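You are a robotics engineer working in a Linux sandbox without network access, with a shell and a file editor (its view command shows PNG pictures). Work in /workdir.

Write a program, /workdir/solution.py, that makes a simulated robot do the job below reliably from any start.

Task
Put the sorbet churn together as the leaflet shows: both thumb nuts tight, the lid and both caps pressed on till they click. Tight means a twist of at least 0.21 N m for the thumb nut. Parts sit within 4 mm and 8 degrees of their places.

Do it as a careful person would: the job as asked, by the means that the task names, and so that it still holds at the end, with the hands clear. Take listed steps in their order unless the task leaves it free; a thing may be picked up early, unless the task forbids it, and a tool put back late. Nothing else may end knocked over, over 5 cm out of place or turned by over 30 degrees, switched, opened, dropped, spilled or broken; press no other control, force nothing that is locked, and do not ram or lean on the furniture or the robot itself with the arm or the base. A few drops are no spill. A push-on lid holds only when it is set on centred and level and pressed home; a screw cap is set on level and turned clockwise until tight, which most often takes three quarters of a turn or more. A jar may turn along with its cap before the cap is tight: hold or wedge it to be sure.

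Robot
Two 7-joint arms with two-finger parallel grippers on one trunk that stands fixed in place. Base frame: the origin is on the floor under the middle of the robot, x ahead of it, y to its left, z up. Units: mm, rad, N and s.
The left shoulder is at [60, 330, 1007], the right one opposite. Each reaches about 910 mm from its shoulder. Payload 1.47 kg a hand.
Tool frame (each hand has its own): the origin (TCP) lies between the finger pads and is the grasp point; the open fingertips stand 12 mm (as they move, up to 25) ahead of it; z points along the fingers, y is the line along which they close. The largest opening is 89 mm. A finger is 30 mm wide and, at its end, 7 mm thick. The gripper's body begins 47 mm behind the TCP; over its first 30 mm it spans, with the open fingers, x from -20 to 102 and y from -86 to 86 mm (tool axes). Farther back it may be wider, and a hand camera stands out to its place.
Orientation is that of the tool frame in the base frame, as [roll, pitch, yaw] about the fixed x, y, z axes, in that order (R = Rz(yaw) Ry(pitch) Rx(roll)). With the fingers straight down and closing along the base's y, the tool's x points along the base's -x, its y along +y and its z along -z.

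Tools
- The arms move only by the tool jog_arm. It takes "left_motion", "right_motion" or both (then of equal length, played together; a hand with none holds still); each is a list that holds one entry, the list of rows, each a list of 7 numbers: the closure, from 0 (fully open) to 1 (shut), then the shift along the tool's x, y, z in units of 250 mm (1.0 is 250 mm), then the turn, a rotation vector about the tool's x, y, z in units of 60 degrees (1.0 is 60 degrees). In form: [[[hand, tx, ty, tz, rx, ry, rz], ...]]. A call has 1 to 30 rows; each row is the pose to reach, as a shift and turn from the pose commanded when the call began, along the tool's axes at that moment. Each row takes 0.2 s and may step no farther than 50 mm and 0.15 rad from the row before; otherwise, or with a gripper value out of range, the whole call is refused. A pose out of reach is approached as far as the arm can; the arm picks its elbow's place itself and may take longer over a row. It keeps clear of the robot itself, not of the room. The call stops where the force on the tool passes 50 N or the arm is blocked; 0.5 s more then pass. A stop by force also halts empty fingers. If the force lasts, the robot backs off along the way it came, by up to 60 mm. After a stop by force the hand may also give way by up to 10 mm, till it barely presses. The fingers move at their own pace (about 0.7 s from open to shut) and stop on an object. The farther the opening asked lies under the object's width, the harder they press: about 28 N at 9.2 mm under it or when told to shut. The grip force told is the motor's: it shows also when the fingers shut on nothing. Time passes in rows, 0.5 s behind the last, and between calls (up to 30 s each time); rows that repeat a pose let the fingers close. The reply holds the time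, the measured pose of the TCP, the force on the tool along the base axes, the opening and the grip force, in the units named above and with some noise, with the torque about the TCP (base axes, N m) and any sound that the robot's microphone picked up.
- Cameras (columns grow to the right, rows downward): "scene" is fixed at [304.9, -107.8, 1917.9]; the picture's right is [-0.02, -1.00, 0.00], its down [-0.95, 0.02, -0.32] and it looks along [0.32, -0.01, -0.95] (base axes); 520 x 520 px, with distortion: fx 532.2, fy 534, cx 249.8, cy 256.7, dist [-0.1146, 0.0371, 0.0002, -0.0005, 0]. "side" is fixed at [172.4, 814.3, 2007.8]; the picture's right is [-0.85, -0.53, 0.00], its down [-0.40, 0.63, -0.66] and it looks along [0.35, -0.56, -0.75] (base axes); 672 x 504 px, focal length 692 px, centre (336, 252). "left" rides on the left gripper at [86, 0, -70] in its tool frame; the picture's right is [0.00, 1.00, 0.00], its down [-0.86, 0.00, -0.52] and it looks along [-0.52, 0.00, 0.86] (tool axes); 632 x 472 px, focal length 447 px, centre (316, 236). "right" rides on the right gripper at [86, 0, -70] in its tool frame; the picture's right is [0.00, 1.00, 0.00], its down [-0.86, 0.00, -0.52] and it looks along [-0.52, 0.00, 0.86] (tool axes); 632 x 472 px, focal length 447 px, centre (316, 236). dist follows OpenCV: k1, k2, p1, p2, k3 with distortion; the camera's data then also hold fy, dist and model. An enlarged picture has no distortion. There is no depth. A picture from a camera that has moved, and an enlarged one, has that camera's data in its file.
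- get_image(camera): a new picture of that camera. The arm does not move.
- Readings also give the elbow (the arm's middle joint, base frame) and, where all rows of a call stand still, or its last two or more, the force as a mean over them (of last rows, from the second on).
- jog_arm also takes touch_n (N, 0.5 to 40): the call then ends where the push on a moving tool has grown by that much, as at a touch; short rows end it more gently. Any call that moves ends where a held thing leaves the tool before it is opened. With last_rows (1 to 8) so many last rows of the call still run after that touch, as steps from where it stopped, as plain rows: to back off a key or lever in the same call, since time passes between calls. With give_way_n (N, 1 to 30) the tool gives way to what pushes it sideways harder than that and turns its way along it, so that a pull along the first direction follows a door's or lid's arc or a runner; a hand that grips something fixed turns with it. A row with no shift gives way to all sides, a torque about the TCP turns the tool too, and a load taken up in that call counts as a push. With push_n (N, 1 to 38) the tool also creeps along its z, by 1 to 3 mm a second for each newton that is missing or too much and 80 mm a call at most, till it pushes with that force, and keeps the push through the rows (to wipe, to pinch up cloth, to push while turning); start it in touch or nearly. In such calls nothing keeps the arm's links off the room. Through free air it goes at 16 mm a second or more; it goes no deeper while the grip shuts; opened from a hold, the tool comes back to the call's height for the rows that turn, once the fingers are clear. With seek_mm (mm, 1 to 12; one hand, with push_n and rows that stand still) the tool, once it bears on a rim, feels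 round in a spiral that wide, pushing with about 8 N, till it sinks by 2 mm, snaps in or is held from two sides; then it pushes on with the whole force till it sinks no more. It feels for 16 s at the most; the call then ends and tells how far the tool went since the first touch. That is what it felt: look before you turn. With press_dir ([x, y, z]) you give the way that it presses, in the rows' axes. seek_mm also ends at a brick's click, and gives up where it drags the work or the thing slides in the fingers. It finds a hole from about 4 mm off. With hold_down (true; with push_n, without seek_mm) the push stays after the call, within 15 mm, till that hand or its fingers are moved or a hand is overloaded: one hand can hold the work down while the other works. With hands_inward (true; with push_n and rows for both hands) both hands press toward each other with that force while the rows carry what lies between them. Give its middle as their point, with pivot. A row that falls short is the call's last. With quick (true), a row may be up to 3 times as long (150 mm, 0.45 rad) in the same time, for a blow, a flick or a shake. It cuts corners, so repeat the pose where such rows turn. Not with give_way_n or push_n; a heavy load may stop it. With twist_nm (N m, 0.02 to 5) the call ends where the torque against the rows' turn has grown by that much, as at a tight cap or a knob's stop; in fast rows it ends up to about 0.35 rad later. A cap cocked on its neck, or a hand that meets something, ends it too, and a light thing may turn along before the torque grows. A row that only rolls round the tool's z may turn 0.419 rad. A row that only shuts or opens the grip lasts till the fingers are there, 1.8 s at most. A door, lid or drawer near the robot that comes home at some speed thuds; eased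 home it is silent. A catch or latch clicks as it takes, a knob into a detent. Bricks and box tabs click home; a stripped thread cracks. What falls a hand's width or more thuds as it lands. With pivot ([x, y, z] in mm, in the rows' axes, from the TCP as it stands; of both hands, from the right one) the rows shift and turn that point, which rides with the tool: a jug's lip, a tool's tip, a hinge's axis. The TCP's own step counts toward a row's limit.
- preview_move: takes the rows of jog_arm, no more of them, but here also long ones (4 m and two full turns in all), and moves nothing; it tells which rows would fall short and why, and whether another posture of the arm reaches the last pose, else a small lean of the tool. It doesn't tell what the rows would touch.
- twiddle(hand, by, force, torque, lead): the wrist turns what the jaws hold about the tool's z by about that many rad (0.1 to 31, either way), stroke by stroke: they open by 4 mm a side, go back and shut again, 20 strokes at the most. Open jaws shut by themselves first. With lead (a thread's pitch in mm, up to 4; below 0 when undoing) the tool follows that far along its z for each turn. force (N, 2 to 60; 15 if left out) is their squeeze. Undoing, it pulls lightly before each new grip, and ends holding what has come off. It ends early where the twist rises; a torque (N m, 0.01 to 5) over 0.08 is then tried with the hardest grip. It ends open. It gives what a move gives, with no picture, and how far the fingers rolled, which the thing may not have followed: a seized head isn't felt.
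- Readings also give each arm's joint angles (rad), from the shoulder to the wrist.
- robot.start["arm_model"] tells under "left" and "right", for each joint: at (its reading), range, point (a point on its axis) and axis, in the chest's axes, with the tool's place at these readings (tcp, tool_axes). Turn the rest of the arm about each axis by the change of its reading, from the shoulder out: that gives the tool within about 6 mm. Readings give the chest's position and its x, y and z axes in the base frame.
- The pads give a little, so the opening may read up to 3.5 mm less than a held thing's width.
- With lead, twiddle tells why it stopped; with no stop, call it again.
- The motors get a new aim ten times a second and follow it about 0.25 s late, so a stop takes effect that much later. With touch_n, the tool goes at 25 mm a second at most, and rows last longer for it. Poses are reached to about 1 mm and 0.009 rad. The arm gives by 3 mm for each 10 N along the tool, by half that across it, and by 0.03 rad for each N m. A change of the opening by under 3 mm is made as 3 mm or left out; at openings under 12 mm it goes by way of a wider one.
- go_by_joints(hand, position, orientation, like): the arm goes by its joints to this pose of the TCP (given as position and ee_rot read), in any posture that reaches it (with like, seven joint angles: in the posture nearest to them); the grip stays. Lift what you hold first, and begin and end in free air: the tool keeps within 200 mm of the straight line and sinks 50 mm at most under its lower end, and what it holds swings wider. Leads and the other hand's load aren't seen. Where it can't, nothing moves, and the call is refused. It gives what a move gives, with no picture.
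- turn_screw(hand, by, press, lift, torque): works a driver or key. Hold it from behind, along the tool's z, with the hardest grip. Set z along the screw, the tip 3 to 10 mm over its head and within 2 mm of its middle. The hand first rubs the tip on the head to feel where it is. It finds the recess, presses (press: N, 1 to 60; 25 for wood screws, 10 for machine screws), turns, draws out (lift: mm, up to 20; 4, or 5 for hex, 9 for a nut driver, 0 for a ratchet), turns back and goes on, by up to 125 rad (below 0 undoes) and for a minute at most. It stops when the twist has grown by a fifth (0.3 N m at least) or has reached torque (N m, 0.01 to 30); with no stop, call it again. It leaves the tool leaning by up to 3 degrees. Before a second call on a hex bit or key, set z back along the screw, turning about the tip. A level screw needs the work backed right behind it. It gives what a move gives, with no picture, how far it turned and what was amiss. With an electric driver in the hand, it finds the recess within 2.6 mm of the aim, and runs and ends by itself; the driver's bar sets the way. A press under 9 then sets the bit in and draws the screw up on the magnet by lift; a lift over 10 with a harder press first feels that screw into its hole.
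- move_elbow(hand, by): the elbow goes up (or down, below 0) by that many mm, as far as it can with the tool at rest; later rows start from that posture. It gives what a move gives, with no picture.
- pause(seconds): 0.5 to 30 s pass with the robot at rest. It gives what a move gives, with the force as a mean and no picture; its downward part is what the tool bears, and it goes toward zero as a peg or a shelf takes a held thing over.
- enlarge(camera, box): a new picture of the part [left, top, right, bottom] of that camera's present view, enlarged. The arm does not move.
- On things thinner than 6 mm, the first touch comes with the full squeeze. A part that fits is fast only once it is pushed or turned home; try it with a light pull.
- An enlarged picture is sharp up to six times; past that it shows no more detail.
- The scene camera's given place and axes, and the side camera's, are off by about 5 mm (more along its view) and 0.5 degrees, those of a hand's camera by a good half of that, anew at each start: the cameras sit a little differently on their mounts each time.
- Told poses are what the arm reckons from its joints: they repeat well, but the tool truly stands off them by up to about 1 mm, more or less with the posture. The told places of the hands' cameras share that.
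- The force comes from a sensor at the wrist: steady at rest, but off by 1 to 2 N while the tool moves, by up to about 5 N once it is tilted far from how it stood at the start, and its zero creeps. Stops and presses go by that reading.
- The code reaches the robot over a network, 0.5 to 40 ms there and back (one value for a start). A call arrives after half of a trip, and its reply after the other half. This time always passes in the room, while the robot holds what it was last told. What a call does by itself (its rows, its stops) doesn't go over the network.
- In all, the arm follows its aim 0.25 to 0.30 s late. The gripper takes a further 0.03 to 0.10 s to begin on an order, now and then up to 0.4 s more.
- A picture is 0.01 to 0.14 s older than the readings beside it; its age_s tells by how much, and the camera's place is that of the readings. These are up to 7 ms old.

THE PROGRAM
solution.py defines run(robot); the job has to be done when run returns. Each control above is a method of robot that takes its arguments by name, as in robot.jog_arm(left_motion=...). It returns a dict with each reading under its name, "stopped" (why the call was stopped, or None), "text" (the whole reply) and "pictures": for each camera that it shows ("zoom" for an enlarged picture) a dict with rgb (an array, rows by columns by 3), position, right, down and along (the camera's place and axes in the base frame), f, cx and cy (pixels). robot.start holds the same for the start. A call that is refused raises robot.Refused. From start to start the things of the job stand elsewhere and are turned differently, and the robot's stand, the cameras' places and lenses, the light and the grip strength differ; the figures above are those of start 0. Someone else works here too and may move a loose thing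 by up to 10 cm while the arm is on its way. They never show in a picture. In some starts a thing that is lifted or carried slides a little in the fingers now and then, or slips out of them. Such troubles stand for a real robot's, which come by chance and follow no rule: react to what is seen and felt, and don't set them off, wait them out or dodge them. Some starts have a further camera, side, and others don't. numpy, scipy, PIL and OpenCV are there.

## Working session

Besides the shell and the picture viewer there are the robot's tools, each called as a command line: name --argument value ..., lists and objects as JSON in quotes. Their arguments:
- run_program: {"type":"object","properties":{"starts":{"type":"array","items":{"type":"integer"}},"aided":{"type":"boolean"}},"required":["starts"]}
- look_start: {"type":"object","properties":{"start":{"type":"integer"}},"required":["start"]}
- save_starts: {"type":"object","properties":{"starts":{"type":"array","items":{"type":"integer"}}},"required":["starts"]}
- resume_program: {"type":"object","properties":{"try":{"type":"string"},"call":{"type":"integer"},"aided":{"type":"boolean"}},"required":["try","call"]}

Start 0 reads:
time_s: 0.0
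left_position: [486.2, 620.7, 1021.8]
left_ee_rot: [3.142, 0.0, 3.142]
left_ft_force: [0.0, 0.0, 0.0]
left_ft_torque: [0.0, 0.0, 0.0]
left_width: 88.9
left_grasp_force: 0.0
left_joint angles: [-0.155, 0.143, -0.478, 1.728, 0.068, 1.286, 2.494]
left_elbow: [143.1, 366.8, 1290.0]
right_position: [382.7, -259.4, 1120.5]
right_ee_rot: [3.141, 0.0, 3.141]
right_ft_force: [0.0, 0.0, 0.0]
right_ft_torque: [0.0, 0.0, 0.0]
right_width: 88.9
right_grasp_force: 0.1
right_joint angles: [1.321, -0.726, -0.691, 2.025, -0.442, 1.702, -2.436]
right_elbow: [52.0, -497.9, 1253.0]
chest position: [0.1, 0.1, 1007.0]
chest axes: [[1.0, 0.0, 0.0], [0.0, 1.0, 0.0], [0.0, 0.0, 1.0]]
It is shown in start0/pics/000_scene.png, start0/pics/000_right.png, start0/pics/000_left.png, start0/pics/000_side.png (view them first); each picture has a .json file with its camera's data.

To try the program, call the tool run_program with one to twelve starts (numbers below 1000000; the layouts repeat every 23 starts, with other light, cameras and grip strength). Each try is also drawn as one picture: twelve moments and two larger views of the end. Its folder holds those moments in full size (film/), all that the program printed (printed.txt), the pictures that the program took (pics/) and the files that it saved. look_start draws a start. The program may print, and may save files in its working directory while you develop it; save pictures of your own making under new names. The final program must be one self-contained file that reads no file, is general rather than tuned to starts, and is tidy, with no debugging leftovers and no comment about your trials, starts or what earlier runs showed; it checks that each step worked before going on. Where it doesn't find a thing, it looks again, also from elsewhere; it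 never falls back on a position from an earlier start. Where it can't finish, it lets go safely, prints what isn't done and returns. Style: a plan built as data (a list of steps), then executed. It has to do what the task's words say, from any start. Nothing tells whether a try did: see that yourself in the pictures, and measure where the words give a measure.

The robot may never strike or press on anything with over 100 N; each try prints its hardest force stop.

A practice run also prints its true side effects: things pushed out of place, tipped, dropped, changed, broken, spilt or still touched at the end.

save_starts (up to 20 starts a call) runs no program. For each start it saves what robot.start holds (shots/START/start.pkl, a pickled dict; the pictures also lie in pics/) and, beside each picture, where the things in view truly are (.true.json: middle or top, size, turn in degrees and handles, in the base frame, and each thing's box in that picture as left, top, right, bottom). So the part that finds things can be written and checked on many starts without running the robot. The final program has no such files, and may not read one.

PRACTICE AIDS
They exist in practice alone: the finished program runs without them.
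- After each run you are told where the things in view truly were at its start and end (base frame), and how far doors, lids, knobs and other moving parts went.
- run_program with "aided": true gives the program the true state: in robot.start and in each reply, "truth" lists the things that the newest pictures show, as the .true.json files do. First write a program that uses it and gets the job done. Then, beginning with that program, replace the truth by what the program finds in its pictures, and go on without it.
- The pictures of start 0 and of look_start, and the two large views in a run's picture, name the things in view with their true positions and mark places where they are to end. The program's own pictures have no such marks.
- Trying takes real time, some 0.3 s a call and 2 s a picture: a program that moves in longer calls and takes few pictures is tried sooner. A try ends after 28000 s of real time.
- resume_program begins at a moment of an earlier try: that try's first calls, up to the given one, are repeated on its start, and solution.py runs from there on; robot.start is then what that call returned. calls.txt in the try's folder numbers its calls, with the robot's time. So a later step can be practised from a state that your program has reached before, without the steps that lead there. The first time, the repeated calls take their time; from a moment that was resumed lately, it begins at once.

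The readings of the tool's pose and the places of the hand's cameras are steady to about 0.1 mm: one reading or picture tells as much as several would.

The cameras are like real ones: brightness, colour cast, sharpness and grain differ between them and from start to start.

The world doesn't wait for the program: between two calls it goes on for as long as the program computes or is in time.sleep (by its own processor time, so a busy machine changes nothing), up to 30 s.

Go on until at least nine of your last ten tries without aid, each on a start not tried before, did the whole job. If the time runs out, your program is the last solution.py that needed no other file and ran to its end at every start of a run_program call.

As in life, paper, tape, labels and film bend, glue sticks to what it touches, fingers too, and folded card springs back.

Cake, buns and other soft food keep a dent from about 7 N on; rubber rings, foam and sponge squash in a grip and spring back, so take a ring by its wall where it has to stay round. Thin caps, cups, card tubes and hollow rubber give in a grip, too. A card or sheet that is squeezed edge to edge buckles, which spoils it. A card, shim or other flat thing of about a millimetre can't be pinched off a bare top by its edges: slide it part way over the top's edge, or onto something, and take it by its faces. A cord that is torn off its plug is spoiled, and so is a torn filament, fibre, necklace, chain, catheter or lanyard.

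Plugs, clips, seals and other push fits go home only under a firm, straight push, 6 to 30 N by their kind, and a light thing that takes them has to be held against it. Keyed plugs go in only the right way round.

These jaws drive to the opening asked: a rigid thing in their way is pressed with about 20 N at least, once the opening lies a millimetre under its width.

```bash
cd /workdir; ls -laR . | head -50; cat start0/pics/*.json; nproc; python3 -V
```

```text
.:
total 16
drwxr-xr-x  4 agent agent 4096 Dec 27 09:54 .
drwxr-xr-x 22 root  root  4096 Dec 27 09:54 ..
drwxr-xr-x  2 agent agent 4096 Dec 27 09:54 pics
drwxr-xr-x  3 agent agent 4096 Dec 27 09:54 start0

./pics:
total 8
drwxr-xr-x 2 agent agent 4096 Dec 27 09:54 .
drwxr-xr-x 4 agent agent 4096 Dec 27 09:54 ..

./start0:
total 12
drwxr-xr-x 3 agent agent 4096 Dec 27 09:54 .
drwxr-xr-x 4 agent agent 4096 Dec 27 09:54 ..
drwxr-xr-x 2 agent agent 4096 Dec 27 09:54 pics

./start0/pics:
total 1452
drwxr-xr-x 2 agent agent   4096 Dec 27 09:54 .
drwxr-xr-x 3 agent agent   4096 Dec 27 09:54 ..
-rw-r--r-- 1 agent agent    193 Jan  1  1970 000_left.json
-rw-r--r-- 1 agent agent 281845 Jan  1  1970 000_left.png
-rw-r--r-- 1 agent agent    191 Jan  1  1970 000_right.json
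-rw-r--r-- 1 agent agent 365827 Jan  1  1970 000_right.png
-rw-r--r-- 1 agent agent    277 Jan  1  1970 000_scene.json
-rw-r--r-- 1 agent agent 336722 Jan  1  1970 000_scene.png
-rw-r--r-- 1 agent agent    197 Jan  1  1970 000_side.json
-rw-r--r-- 1 agent agent 469206 Jan  1  1970 000_side.png
{"position": [399.7, 621.0, 1092.1], "right": [0.0008, 1.0, 0.0015], "down": [0.8553, -0.0014, 0.5181], "along": [0.5181, 0.0008, -0.8553], "f": 447.4, "cx": 316.0, "cy": 236.0, "age_s": 0.051}{"position": [297.1, -259.7, 1190.1], "right": [0.0009, 1.0, 0.0005], "down": [0.8551, -0.001, 0.5186], "along": [0.5186, -0.0, -0.8551], "f": 447.4, "cx": 316.0, "cy": 236.0, "age_s": 0.038}{"position": [304.9, -107.8, 1917.9], "right": [-0.0202, -0.9998, 0.0], "down": [-0.9475, 0.0192, -0.3192], "along": [0.3192, -0.0065, -0.9477], "f": 532.2, "cx": 249.8, "cy": 256.7, "fy": 534.0, "dist": [-0.1146, 0.0371, 0.0002, -0.0005, 0], "model": "radial", "age_s": 0.042}{"position": [172.4, 814.3, 2007.8], "right": [-0.8476, -0.5306, 0.0], "down": [-0.3969, 0.6341, -0.6636], "along": [0.3521, -0.5625, -0.7481], "f": 692.4, "cx": 336.0, "cy": 252.0, "age_s": 0.021}2
Python 3.13.15
```

View /workdir/start0/pics/000_scene.png

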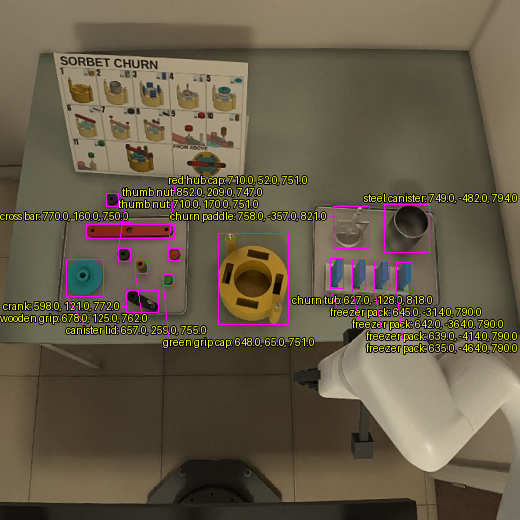

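View /workdir/start0/pics/000_right.png

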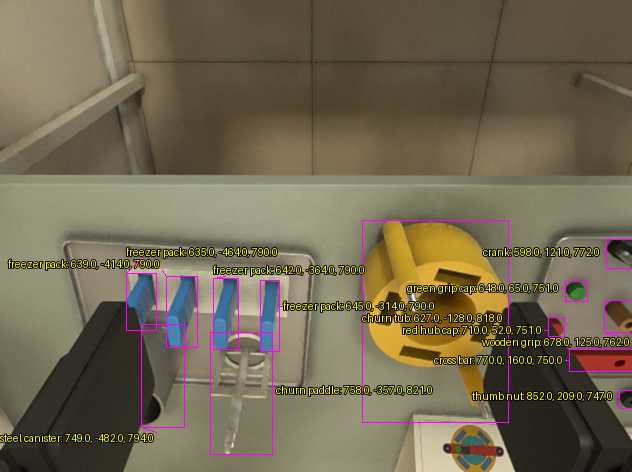

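View /workdir/start0/pics/000_left.png

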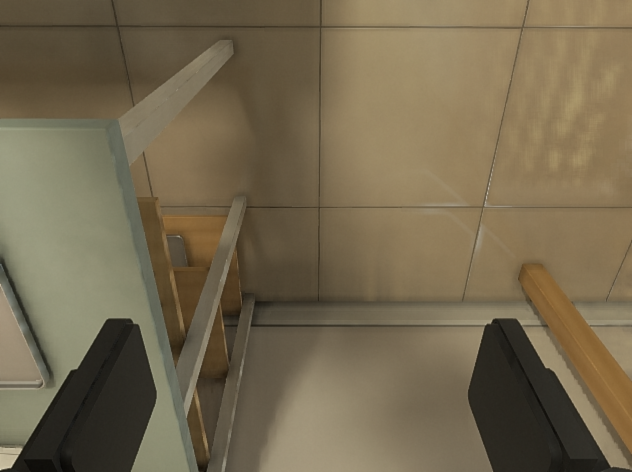

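View /workdir/start0/pics/000_side.png

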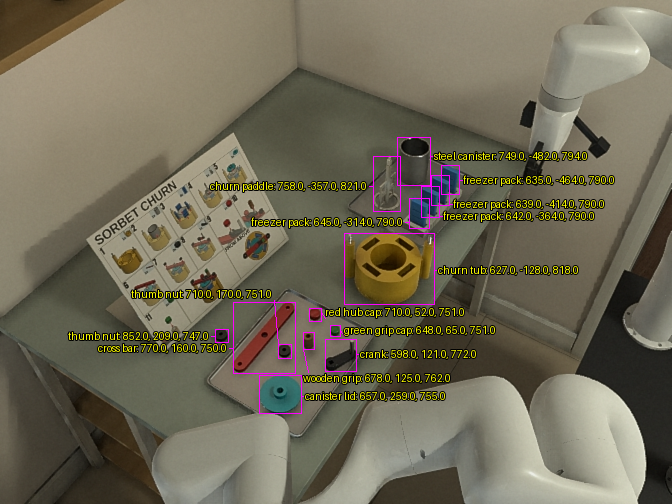

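save_starts --starts '[0,1,2,3,4,5,6,7,8,9,10,11,12,13,14,15,16,17,18,19]'

```text
shots/0: start.pkl, pics/000_scene.true.json, pics/000_right.true.json, pics/000_left.true.json, pics/000_side.true.json
shots/1: start.pkl, pics/000_scene.true.json, pics/000_right.true.json, pics/000_left.true.json, pics/000_side.true.json
shots/2: start.pkl, pics/000_scene.true.json, pics/000_right.true.json, pics/000_left.true.json, pics/000_side.true.json
shots/3: start.pkl, pics/000_scene.true.json, pics/000_right.true.json, pics/000_left.true.json, pics/000_side.true.json
shots/4: start.pkl, pics/000_scene.true.json, pics/000_right.true.json, pics/000_left.true.json, pics/000_side.true.json
shots/5: start.pkl, pics/000_scene.true.json, pics/000_right.true.json, pics/000_left.true.json, pics/000_side.true.json
shots/6: start.pkl, pics/000_scene.true.json, pics/000_right.true.json, pics/000_left.true.json, pics/000_side.true.json
shots/7: start.pkl, pics/000_scene.true.json, pics/000_right.true.json, pics/000_left.true.json, pics/000_side.true.json
shots/8: start.pkl, pics/000_scene.true.json, pics/000_right.true.json, pics/000_left.true.json, pics/000_side.true.json
shots/9: start.pkl, pics/000_scene.true.json, pics/000_right.true.json, pics/000_left.true.json, pics/000_side.true.json
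shots/10: start.pkl, pics/000_scene.true.json, pics/000_right.true.json, pics/000_left.true.json, pics/000_side.true.json
shots/11: start.pkl, pics/000_scene.true.json, pics/000_right.true.json, pics/000_left.true.json, pics/000_side.true.json
shots/12: start.pkl, pics/000_scene.true.json, pics/000_right.true.json, pics/000_left.true.json, pics/000_side.true.json
shots/13: start.pkl, pics/000_scene.true.json, pics/000_right.true.json, pics/000_left.true.json, pics/000_side.true.json
shots/14: start.pkl, pics/000_scene.true.json, pics/000_right.true.json, pics/000_left.true.json, pics/000_side.true.json
shots/15: start.pkl, pics/000_scene.true.json, pics/000_right.true.json, pics/000_left.true.json, pics/000_side.true.json
shots/16: start.pkl, pics/000_scene.true.json, pics/000_right.true.json, pics/000_left.true.json, pics/000_side.true.json
shots/17: start.pkl, pics/000_scene.true.json, pics/000_right.true.json, pics/000_left.true.json, pics/000_side.true.json
shots/18: start.pkl, pics/000_scene.true.json, pics/000_right.true.json, pics/000_left.true.json, pics/000_side.true.json
shots/19: start.pkl, pics/000_scene.true.json, pics/000_right.true.json, pics/000_left.true.json, pics/000_side.true.json
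```

```bash
cd /workdir; cat > solution.py <<'E'
import numpy as np
from PIL import Image
def run(robot):
    s=robot.start
    print(s.keys())
    print(s['text'])
    print(s['arm_model'])
    print(s.get('truth'))
    for i,b in enumerate([[45,45,255,185],[50,50,150,120],[140,55,250,125],[55,100,155,180],[150,100,250,180],[200,220,310,330],[55,190,195,330],[305,190,445,330]]):
        r=robot.enlarge(camera='scene',box=b)
        print({k:(v if k!='rgb' else v.shape) for k,v in r['pictures']['zoom'].items()})
    print(r.keys(), r['text'])
    for b in [[80,130,300,340],[340,130,470,310],[200,290,370,430]]:
        r=robot.enlarge(camera='side',box=b)
E
```

```text
(no output)
```

run_program --starts '[0]' --aided true

```text
start 0: the program ran to its end; ended at 0 s after 11 calls; force stops 0; side effects: none; picture: runs/002_start0/film.png
truly, at the start (base frame, mm): churn tub middle [627.0, -128.0, 818.0], turned -148.0 degrees; steel canister middle [749.0, -482.0, 794.0], turned -94.0 degrees; freezer pack middle [645.0, -314.0, 790.0], turned -4.0 degrees; freezer pack middle [642.0, -364.0, 790.0], turned -4.0 degrees; freezer pack middle [639.0, -414.0, 790.0], turned -4.0 degrees; freezer pack middle [635.0, -464.0, 790.0], turned -4.0 degrees; churn paddle middle [758.0, -357.0, 821.0], turned -94.0 degrees; cross bar middle [770.0, 160.0, 750.0], turned -90.0 degrees; crank middle [598.0, 121.0, 772.0], turned -115.0 degrees; wooden grip middle [678.0, 125.0, 762.0], turned 126.0 degrees; canister lid middle [657.0, 259.0, 755.0], turned 63.0 degrees; thumb nut middle [710.0, 170.0, 751.0], turned -90.0 degrees; thumb nut middle [852.0, 209.0, 747.0], turned -135.0 degrees; red hub cap middle [710.0, 52.0, 751.0], turned -90.0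 degrees; green grip cap middle [648.0, 65.0, 751.0], turned -90.0 degrees
truly, at the end (base frame, mm): churn tub middle [627.0, -128.0, 818.0], turned -148.0 degrees; steel canister middle [749.0, -482.0, 794.0], turned -94.0 degrees; freezer pack middle [645.0, -314.0, 790.0], turned -4.0 degrees; freezer pack middle [642.0, -364.0, 790.0], turned -4.0 degrees; freezer pack middle [639.0, -414.0, 790.0], turned -4.0 degrees; freezer pack middle [635.0, -464.0, 790.0], turned -4.0 degrees; churn paddle middle [758.0, -357.0, 821.0], turned -94.0 degrees; cross bar middle [770.0, 160.0, 750.0], turned -90.0 degrees; crank middle [598.0, 121.0, 772.0], turned -115.0 degrees; wooden grip middle [678.0, 125.0, 762.0], turned 126.0 degrees; canister lid middle [657.0, 259.0, 755.0], turned 63.0 degrees; thumb nut middle [710.0, 170.0, 751.0], turned -90.0 degrees; thumb nut middle [852.0, 209.0, 747.0], turned -135.0 degrees; red hub cap middle [710.0, 52.0, 751.0], turned -90.0 degrees; green grip cap middle [648.0, 65.0, 751.0], turned -90.0 degrees
 755.0]}, {'name': 'red hub cap', 'centre': [710.0, 52.0, 751.0], 'size': [26.0, 26.0, 15.0], 'yaw': -90.0, 'tilt': 0, 'foot_top_z': [744.0, 759.0]}, {'name': 'green grip cap', 'centre': [648.0, 65.0, 751.0], 'size': [21.0, 21.0, 15.0], 'yaw': -90.0, 'tilt': 0, 'foot_top_z': [744.0, 759.0]}]
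{'position': array([ 304.9, -107.8, 1917.9]), 'right': array([-0.0202, -0.9998,  0.    ]), 'down': array([-0.9475,  0.0192, -0.3192]), 'along': array([ 0.3192, -0.0065, -0.9477]), 'f': 1275.0, 'cx': 507.1, 'cy': 607.2, 'age_s': 0.042, 'rgb': (520, 520, 3)}
{'position': array([ 304.9, -107.8, 1917.9]), 'right': array([-0.0202, -0.9998,  0.    ]), 'down': array([-0.9475,  0.0192, -0.3192]), 'along': array([ 0.3192, -0.0065, -0.9477]), 'f': 2628.6, 'cx': 1018.4, 'cy': 1125.6, 'age_s': 0.029, 'rgb': (520, 520, 3)}
{'position': array([ 304.9, -107.8, 1917.9]), 'right': array([-0.0202, -0.9998,  0.    ]), 'down': array([-0.9475,  0.0192, -0.3192]), 'along': array([ 0.3192, -0.0065, -0.9477]), 'f': 2464.4, 'cx': 518.7, 'cy': 1041.1, 'age_s': 0.039, 'rgb': (520, 520, 3)}
{'position': array([ 304.9, -107.8, 1917.9]), 'right': array([-0.0202, -0.9998,  0.    ]), 'down': array([-0.9475,  0.0192, -0.3192]), 'along': array([ 0.3192, -0.0065, -0.9477]), 'f': 2655.5, 'cx': 995.6, 'cy': 851.0, 'age_s': 0.025, 'rgb': (520, 520, 3)}
{'position': array([ 304.9, -107.8, 1917.9]), 'right': array([-0.0202, -0.9998,  0.    ]), 'down': array([-0.9475,  0.0192, -0.3192]), 'along': array([ 0.3192, -0.0065, -0.9477]), 'f': 2729.8, 'cx': 518.5, 'cy': 862.6, 'age_s': 0.045, 'rgb': (520, 520, 3)}
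{'position': array([ 304.9, -107.8, 1917.9]), 'right': array([-0.0202, -0.9998,  0.    ]), 'down': array([-0.9475,  0.0192, -0.3192]), 'along': array([ 0.3192, -0.0065, -0.9477]), 'f': 2506.0, 'cx': 235.3, 'cy': 173.6, 'age_s': 0.032, 'rgb': (520, 520, 3)}
{'position': array([ 304.9, -107.8, 1917.9]), 'right': array([-0.0202, -0.9998,  0.    ]), 'down': array([-0.9475,  0.0192, -0.3192]), 'along': array([ 0.3192, -0.0065, -0.9477]), 'f': 1932.7, 'cx': 719.2, 'cy': 247.8, 'age_s': 0.052, 'rgb': (520, 520, 3)}
{'position': array([ 304.9, -107.8, 1917.9]), 'right': array([-0.0202, -0.9998,  0.    ]), 'down': array([-0.9475,  0.0192, -0.3192]), 'along': array([ 0.3192, -0.0065, -0.9477]), 'f': 1929.1, 'cx': -200.6, 'cy': 247.9, 'age_s': 0.039, 'rgb': (520, 520, 3)}
dict_keys(['stopped', 'text', '3.62 times; it has an f, cx and cy of its own', 'truth', 'pictures']) 3.62 times; it has an f, cx and cy of its own
```

```bash
cd /workdir; ls -R runs | head -70; head -c 7000 runs/002_start0/printed.txt; cat shots/0/pics/000_scene.true.json
```

```text
runs:
002_start0

runs/002_start0:
calls.txt
film
film.png
pics
printed.txt
solution.py

runs/002_start0/film:
00_0s.png
01_0s.png
02_0s.png
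03_0s.png
04_0s.png
05_0s.png
06_0s.png
07_0s.png
08_0s.png
09_0s.png
10_0s.png
11_0s.png

runs/002_start0/pics:
000_left.json
000_left.png
000_right.json
000_right.png
000_scene.json
000_scene.png
000_side.json
000_side.png
001_zoom.json
001_zoom.png
002_zoom.json
002_zoom.png
003_zoom.json
003_zoom.png
004_zoom.json
004_zoom.png
005_zoom.json
005_zoom.png
006_zoom.json
006_zoom.png
007_zoom.json
007_zoom.png
008_zoom.json
008_zoom.png
009_zoom.json
009_zoom.png
010_zoom.json
010_zoom.png
011_zoom.json
011_zoom.png
dict_keys(['stopped', 'text', 'time_s', 'left_position', 'left_ee_rot', 'left_ft_force', 'left_ft_torque', 'left_width', 'left_grasp_force', 'left_joint angles', 'left_elbow', 'right_position', 'right_ee_rot', 'right_ft_force', 'right_ft_torque', 'right_width', 'right_grasp_force', 'right_joint angles', 'right_elbow', 'chest position', 'chest axes', 'truth', 'pictures', 'arm_model'])
time_s: 0.0
left_position: [486.2, 620.7, 1021.8]
left_ee_rot: [3.142, 0.0, 3.142]
left_ft_force: [0.0, 0.0, 0.0]
left_ft_torque: [0.0, 0.0, 0.0]
left_width: 88.9
left_grasp_force: 0.0
left_joint angles: [-0.155, 0.143, -0.478, 1.728, 0.068, 1.286, 2.494]
left_elbow: [143.1, 366.8, 1290.0]
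right_position: [382.7, -259.4, 1120.5]
right_ee_rot: [3.141, 0.0, 3.141]
right_ft_force: [0.0, 0.0, 0.0]
right_ft_torque: [0.0, 0.0, 0.0]
right_width: 88.9
right_grasp_force: 0.1
right_joint angles: [1.321, -0.726, -0.691, 2.025, -0.442, 1.702, -2.436]
right_elbow: [52.0, -497.9, 1253.0]
chest position: [0.1, 0.1, 1007.0]
chest axes: [[1.0, 0.0, 0.0], [0.0, 1.0, 0.0], [0.0, 0.0, 1.0]]
{'left': {'at': [-0.15464, 0.14364, -0.47874, 1.72718, 0.06789, 1.28718, 2.49425], 'range': [[-3.05433, 3.05433], [-2.02458, 2.05949], [-3.05433, 3.05433], [-0.05236, 3.15905], [-3.05433, 3.05433], [-1.65806, 3.10669], [-3.05433, 3.05433]], 'point': [[60.0, 330.0, 0.0], [60.0, 330.0, 0.0], [101.4, 336.5, 290.0], [143.3, 367.5, 283.3], [425.8, 574.8, 261.7], [425.8, 574.8, 261.7], [486.4, 620.8, 164.8]], 'axis': [[0.0, 0.0, -1.0], [-0.154, 0.9881, 0.0], [-0.1414, -0.022, -0.9897], [-0.5871, 0.8068, 0.0659], [-0.7653, -0.5798, 0.2797], [-0.6037, 0.7972, 0.0008], [0.0004, -0.0008, 1.0]], 'slides': [False, False, False, False, False, False, False], 'tcp': [486.3, 620.9, 15.0], 'tool_axes': [[-1.0, -0.0007, 0.0004], [-0.0007, 1.0, 0.0008], [-0.0004, 0.0008, -1.0]]}, 'right': {'at': [1.32139, -0.72641, -0.6915, 2.02528, -0.44192, 1.70239, -2.437], 'range': [[-3.05433, 3.05433], [-2.02458, 2.05949], [-3.05433, 3.05433], [-0.05236, 3.15905], [-3.05433, 3.05433], [-1.65806, 3.10669], [-3.05433, 3.05433]], 'point': [[60.0, -330.0, 0.0], [60.0, -330.0, 0.0], [12.0, -518.6, 219.1], [51.9, -497.5, 245.9], [324.9, -308.6, 360.4], [324.9, -308.6, 360.4], [382.8, -259.4, 263.4]], 'axis': [[0.0, 0.0, 1.0], [-0.9691, 0.2468, 0.0], [-0.1639, -0.6436, 0.7476], [-0.6288, 0.6521, 0.4235], [0.7549, 0.6426, 0.1314], [-0.6482, 0.7615, -0.0005], [0.0005, -0.0002, -1.0]], 'slides': [False, False, False, False, False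, False, False], 'tcp': [382.9, -259.4, 113.6], 'tool_axes': [[-1.0, -0.0006, -0.0005], [-0.0006, 1.0, -0.0002], [0.0005, -0.0002, -1.0]]}}
[{'name': 'churn tub', 'centre': [627.0, -128.0, 818.0], 'size': [198.0, 150.0, 156.0], 'yaw': -148.0, 'tilt': 0, 'foot_top_z': [740.0, 896.0]}, {'name': 'steel canister', 'centre': [749.0, -482.0, 794.0], 'size': [80.0, 80.0, 100.0], 'yaw': -94.0, 'tilt': 0, 'foot_top_z': [744.0, 844.0]}, {'name': 'freezer pack', 'centre': [645.0, -314.0, 790.0], 'size': [44.0, 14.0, 92.0], 'yaw': -4.0, 'tilt': 0, 'foot_top_z': [744.0, 836.0]}, {'name': 'freezer pack', 'centre': [642.0, -364.0, 790.0], 'size': [44.0, 14.0, 92.0], 'yaw': -4.0, 'tilt': 0, 'foot_top_z': [744.0, 836.0]}, {'name': 'freezer pack', 'centre': [639.0, -414.0, 790.0], 'size': [44.0, 14.0, 92.0], 'yaw': -4.0, 'tilt': 0, 'foot_top_z': [744.0, 836.0]}, {'name': 'freezer pack', 'centre': [635.0, -464.0, 790.0], 'size': [44.0, 14.0, 92.0], 'yaw': -4.0, 'tilt': 0, 'foot_top_z': [744.0, 836.0]}, {'name': 'churn paddle', 'centre': [758.0, -357.0, 821.0], 'size': [71.0, 71.0, 153.0], 'yaw': -94.0, 'tilt': 0, 'foot_top_z': [744.0, 897.0]}, {'name': 'cross bar', 'centre': [770.0, 160.0, 750.0], 'size': [206.0, 30.0, 12.0], 'yaw': -90.0, 'tilt': 0, 'foot_top_z': [744.0, 756.0]}, {'name': 'crank', 'centre': [598.0, 121.0, 772.0], 'size': [75.0, 26.0, 56.0], 'yaw': -115.0, 'tilt': 0, 'foot_top_z': [744.0, 800.0]}, {'name': 'wooden grip', 'centre': [678.0, 125.0, 762.0], 'size': [22.0, 22.0, 36.0], 'yaw': 126.0, 'tilt': 0, 'foot_top_z': [744.0, 780.0]}, {'name': 'canister lid', 'centre': [657.0, 259.0, 755.0], 'size': [86.0, 86.0, 22.0], 'yaw': 63.0, 'tilt': 0, 'foot_top_z': [744.0, 766.0]}, {'name': 'thumb nut', 'centre': [710.0, 170.0, 751.0], 'size': [28.0, 28.0, 15.0], 'yaw': -90.0, 'tilt':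 0, 'foot_top_z': [744.0, 759.0]}, {'name': 'thumb nut', 'centre': [852.0, 209.0, 747.0], 'size': [28.0, 28.0, 15.0], 'yaw': -135.0, 'tilt': 0, 'foot_top_z': [740.0, 755.0]}, {'name': 'red hub cap', 'centre': [710.0, 52.0, 751.0], 'size': [26.0, 26.0, 15.0], 'yaw': -90.0, 'tilt': 0, 'foot_top_z': [744.0, 759.0]}, {'name': 'green grip cap', 'centre': [648.0, 65.0, 751.0], 'size': [21.0, 21.0, 15.0], 'yaw': -90.0, 'tilt': 0, 'foot_top_z': [744.0, 759.0]}]
{'position': array([ 304.9, -107.8, 1917.9]), 'right': array([-0.0202, -0.9998,  0.    ]), 'down': array([-0.9475,  0.0192, -0.3192]), 'along': array([ 0.3192, -0.0065, -0.9477]), 'f': 1275.0, 'cx': 507.1, 'cy': 607.2, 'age_s': 0.042, 'rgb': (520, 520, 3)}
{'position': array([ 304.9, -107.8, 1917.9]), 'right': array([-0.0202, -0.9998,  0.    ]), 'down': array([-0.9475,  0.0192, -0.3192]), 'along': array([ 0.3192, -0.0065, -0.9477]), 'f': 2628.6, 'cx': 1018.4, 'cy': 1125.6, 'age_s': 0.029, 'rgb': (520, 520, 3)}
{'position': array([ 304.9, -107.8, 1917.9]), 'right': array([-0.0202, -0.9998,  0.    ]), 'down': array([-0.9475,  0.0192, -0.3192]), 'along': array([ 0.3192, -0.0065, -0.9477]), 'f': 2464.4, 'cx': 518.7, 'cy': 1041.1, 'age_s': 0.039, 'rgb': (520, 520, 3)}
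{'position': array([ 304.9, -107.8, 1917.9]), 'right': array([-0.0202, -0.9998,  0.    ]), 'down': array([-0.9475,  0.0192, -0.3192]), 'along': array([ 0.3192, -0.0065, -0.9477]), 'f': 2655.5, 'cx': 995.6, 'cy': 851.0, 'age_s': 0.025, 'rgb': (520, 520, 3)}
{'position': array([ 304.9, -107.8, 1917.9]), 'right': array([-0.0202, -0.9998,  0.    ]), 'down': array([-0.9475,  0.0192, -0.3192]), 'along': array([ 0.3192, -0.0065, -0.9477]), 'f': 2729.8, 'cx': 518.5, 'cy': 862.6, 'age_s': 0.045, 'rgb': (520, 520, 3)}
{'position': array([ 304.9, -107.8, 1917.9]), 'right': array([-0.0202, -0.9998,  0.    ]), 'down': array([-0.9475,  0.0192, -0.3192]), 'along': array([ 0.3192, -0.0065, -0.9477]), 'f': 2506.0, 'cx': 235.3, 'cy': 173.6, 'age_s': 0.032, 'rgb': (520, 520, 3)}
{'position': array([ 304.9, -107.8, 1917.9]), 'right': array([-0.0202, -0.9998,  0.    ]), 'down': array([-0.9475,  0.0192, -0.3192]), 'along': array([ 0.3192, -0.0065, -0.9477]), 'f': 1932.7, 'cx': 719.2, 'cy': 247.8, 'age_s': 0.052, 'rgb': (520, 520, 3)}
{'position': array([ 304.9, -107.8, 1917.9]), 'right': array([-0.0202, -0.9998,  0.    ]), 'down': array([-0.9475,  0.0192, -0.3192]), 'along': array([ 0.3192, -0.0065, -0.9477]), 'f': 1929.1, 'cx': -200.6, 'cy': 247.9, 'age_s': 0.039, 'rgb': (520, 520, 3)}
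dict_keys(['stopped', 'text', '3.62 times; it has an f, cx and cy of its own', 'truth', 'pictures']) 3.62 times; it has an f, cx and cy of its own
{"time_s": 0.0, "things": [{"name": "churn tub", "centre": [627.0, -128.0, 818.0], "size": [198.0, 150.0, 156.0], "yaw": -148.0, "tilt": 0, "foot_top_z": [740.0, 896.0], "box": [218, 233, 288, 324]}, {"name": "steel canister", "centre": [749.0, -482.0, 794.0], "size": [80.0, 80.0, 100.0], "yaw": -94.0, "tilt": 0, "foot_top_z": [744.0, 844.0], "box": [384, 204, 429, 252]}, {"name": "freezer pack", "centre": [645.0, -314.0, 790.0], "size": [44.0, 14.0, 92.0], "yaw": -4.0, "tilt": 0, "foot_top_z": [744.0, 836.0], "box": [330, 258, 343, 288]}, {"name": "freezer pack", "centre": [642.0, -364.0, 790.0], "size": [44.0, 14.0, 92.0], "yaw": -4.0, "tilt": 0, "foot_top_z": [744.0, 836.0], "box": [352, 259, 365, 289]}, {"name": "freezer pack", "centre": [639.0, -414.0, 790.0], "size": [44.0, 14.0, 92.0], "yaw": -4.0, "tilt": 0, "foot_top_z": [744.0, 836.0], "box": [374, 261, 389, 289]}, {"name": "freezer pack", "centre": [635.0, -464.0, 790.0], "size": [44.0, 14.0, 92.0], "yaw": -4.0, "tilt": 0, "foot_top_z": [744.0, 836.0], "box": [396, 262, 411, 291]}, {"name": "churn paddle", "centre": [758.0, -357.0, 821.0], "size": [71.0, 71.0, 153.0], "yaw": -94.0, "tilt": 0, "foot_top_z": [744.0, 897.0], "box": [333, 206, 369, 248]}, {"name": "cross bar", "centre": [770.0, 160.0, 750.0], "size": [206.0, 30.0, 12.0], "yaw": -90.0, "tilt": 0, "foot_top_z": [744.0, 756.0], "box": [86, 224, 174, 238]}, {"name": "crank", "centre": [598.0, 121.0, 772.0], "size": [75.0, 26.0, 56.0], "yaw": -115.0, "tilt": 0, "foot_top_z": [744.0, 800.0], "box": [126, 290, 158, 312]}, {"name": "wooden grip", "centre": [678.0, 125.0, 762.0], "size": [22.0, 22.0, 36.0], "yaw":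 126.0, "tilt": 0, "foot_top_z": [744.0, 780.0], "box": [135, 259, 147, 273]}, {"name": "canister lid", "centre": [657.0, 259.0, 755.0], "size": [86.0, 86.0, 22.0], "yaw": 63.0, "tilt": 0, "foot_top_z": [744.0, 766.0], "box": [66, 259, 103, 296]}, {"name": "thumb nut", "centre": [710.0, 170.0, 751.0], "size": [28.0, 28.0, 15.0], "yaw": -90.0, "tilt": 0, "foot_top_z": [744.0, 759.0], "box": [118, 248, 130, 261]}, {"name": "thumb nut", "centre": [852.0, 209.0, 747.0], "size": [28.0, 28.0, 15.0], "yaw": -135.0, "tilt": 0, "foot_top_z": [740.0, 755.0], "box": [106, 193, 118, 206]}, {"name": "red hub cap", "centre": [710.0, 52.0, 751.0], "size": [26.0, 26.0, 15.0], "yaw": -90.0, "tilt": 0, "foot_top_z": [744.0, 759.0], "box": [168, 248, 181, 260]}, {"name": "green grip cap", "centre": [648.0, 65.0, 751.0], "size": [21.0, 21.0, 15.0], "yaw": -90.0, "tilt": 0, "foot_top_z": [744.0, 759.0], "box": [163, 274, 173, 285]}]}
```

View /workdir/runs/002_start0/pics/001_zoom.png

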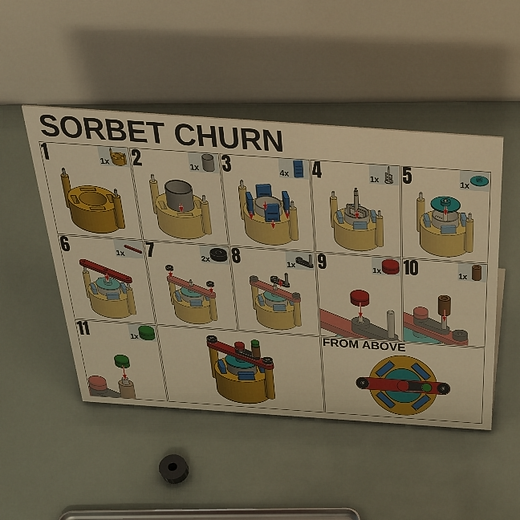

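```bash
cd /workdir; cat > mont.py <<'E'
import sys
from PIL import Image
def mont(files,out,cols=2,scale=1.0):
    ims=[Image.open(f).convert('RGB') for f in files]
    w=max(i.width for i in ims);h=max(i.height for i in ims)
    rows=(len(ims)+cols-1)//cols
    M=Image.new('RGB',(w*cols,h*rows))
    for k,i in enumerate(ims): M.paste(i,((k%cols)*w,(k//cols)*h))
    if scale!=1: M=M.resize((int(M.width*scale),int(M.height*scale)),Image.LANCZOS)
    M.save(out)
if __name__=='__main__':
    mont(sys.argv[4:],sys.argv[1],int(sys.argv[2]),float(sys.argv[3]))
E
P=runs/002_start0/pics; python3 mont.py /tmp/a.png 2 1.5 $P/00[2345]_zoom.png; python3 mont.py /tmp/b.png 3 1 $P/00[6789]_zoom.png $P/01[01]_zoom.png
```

```text
(no output)
```

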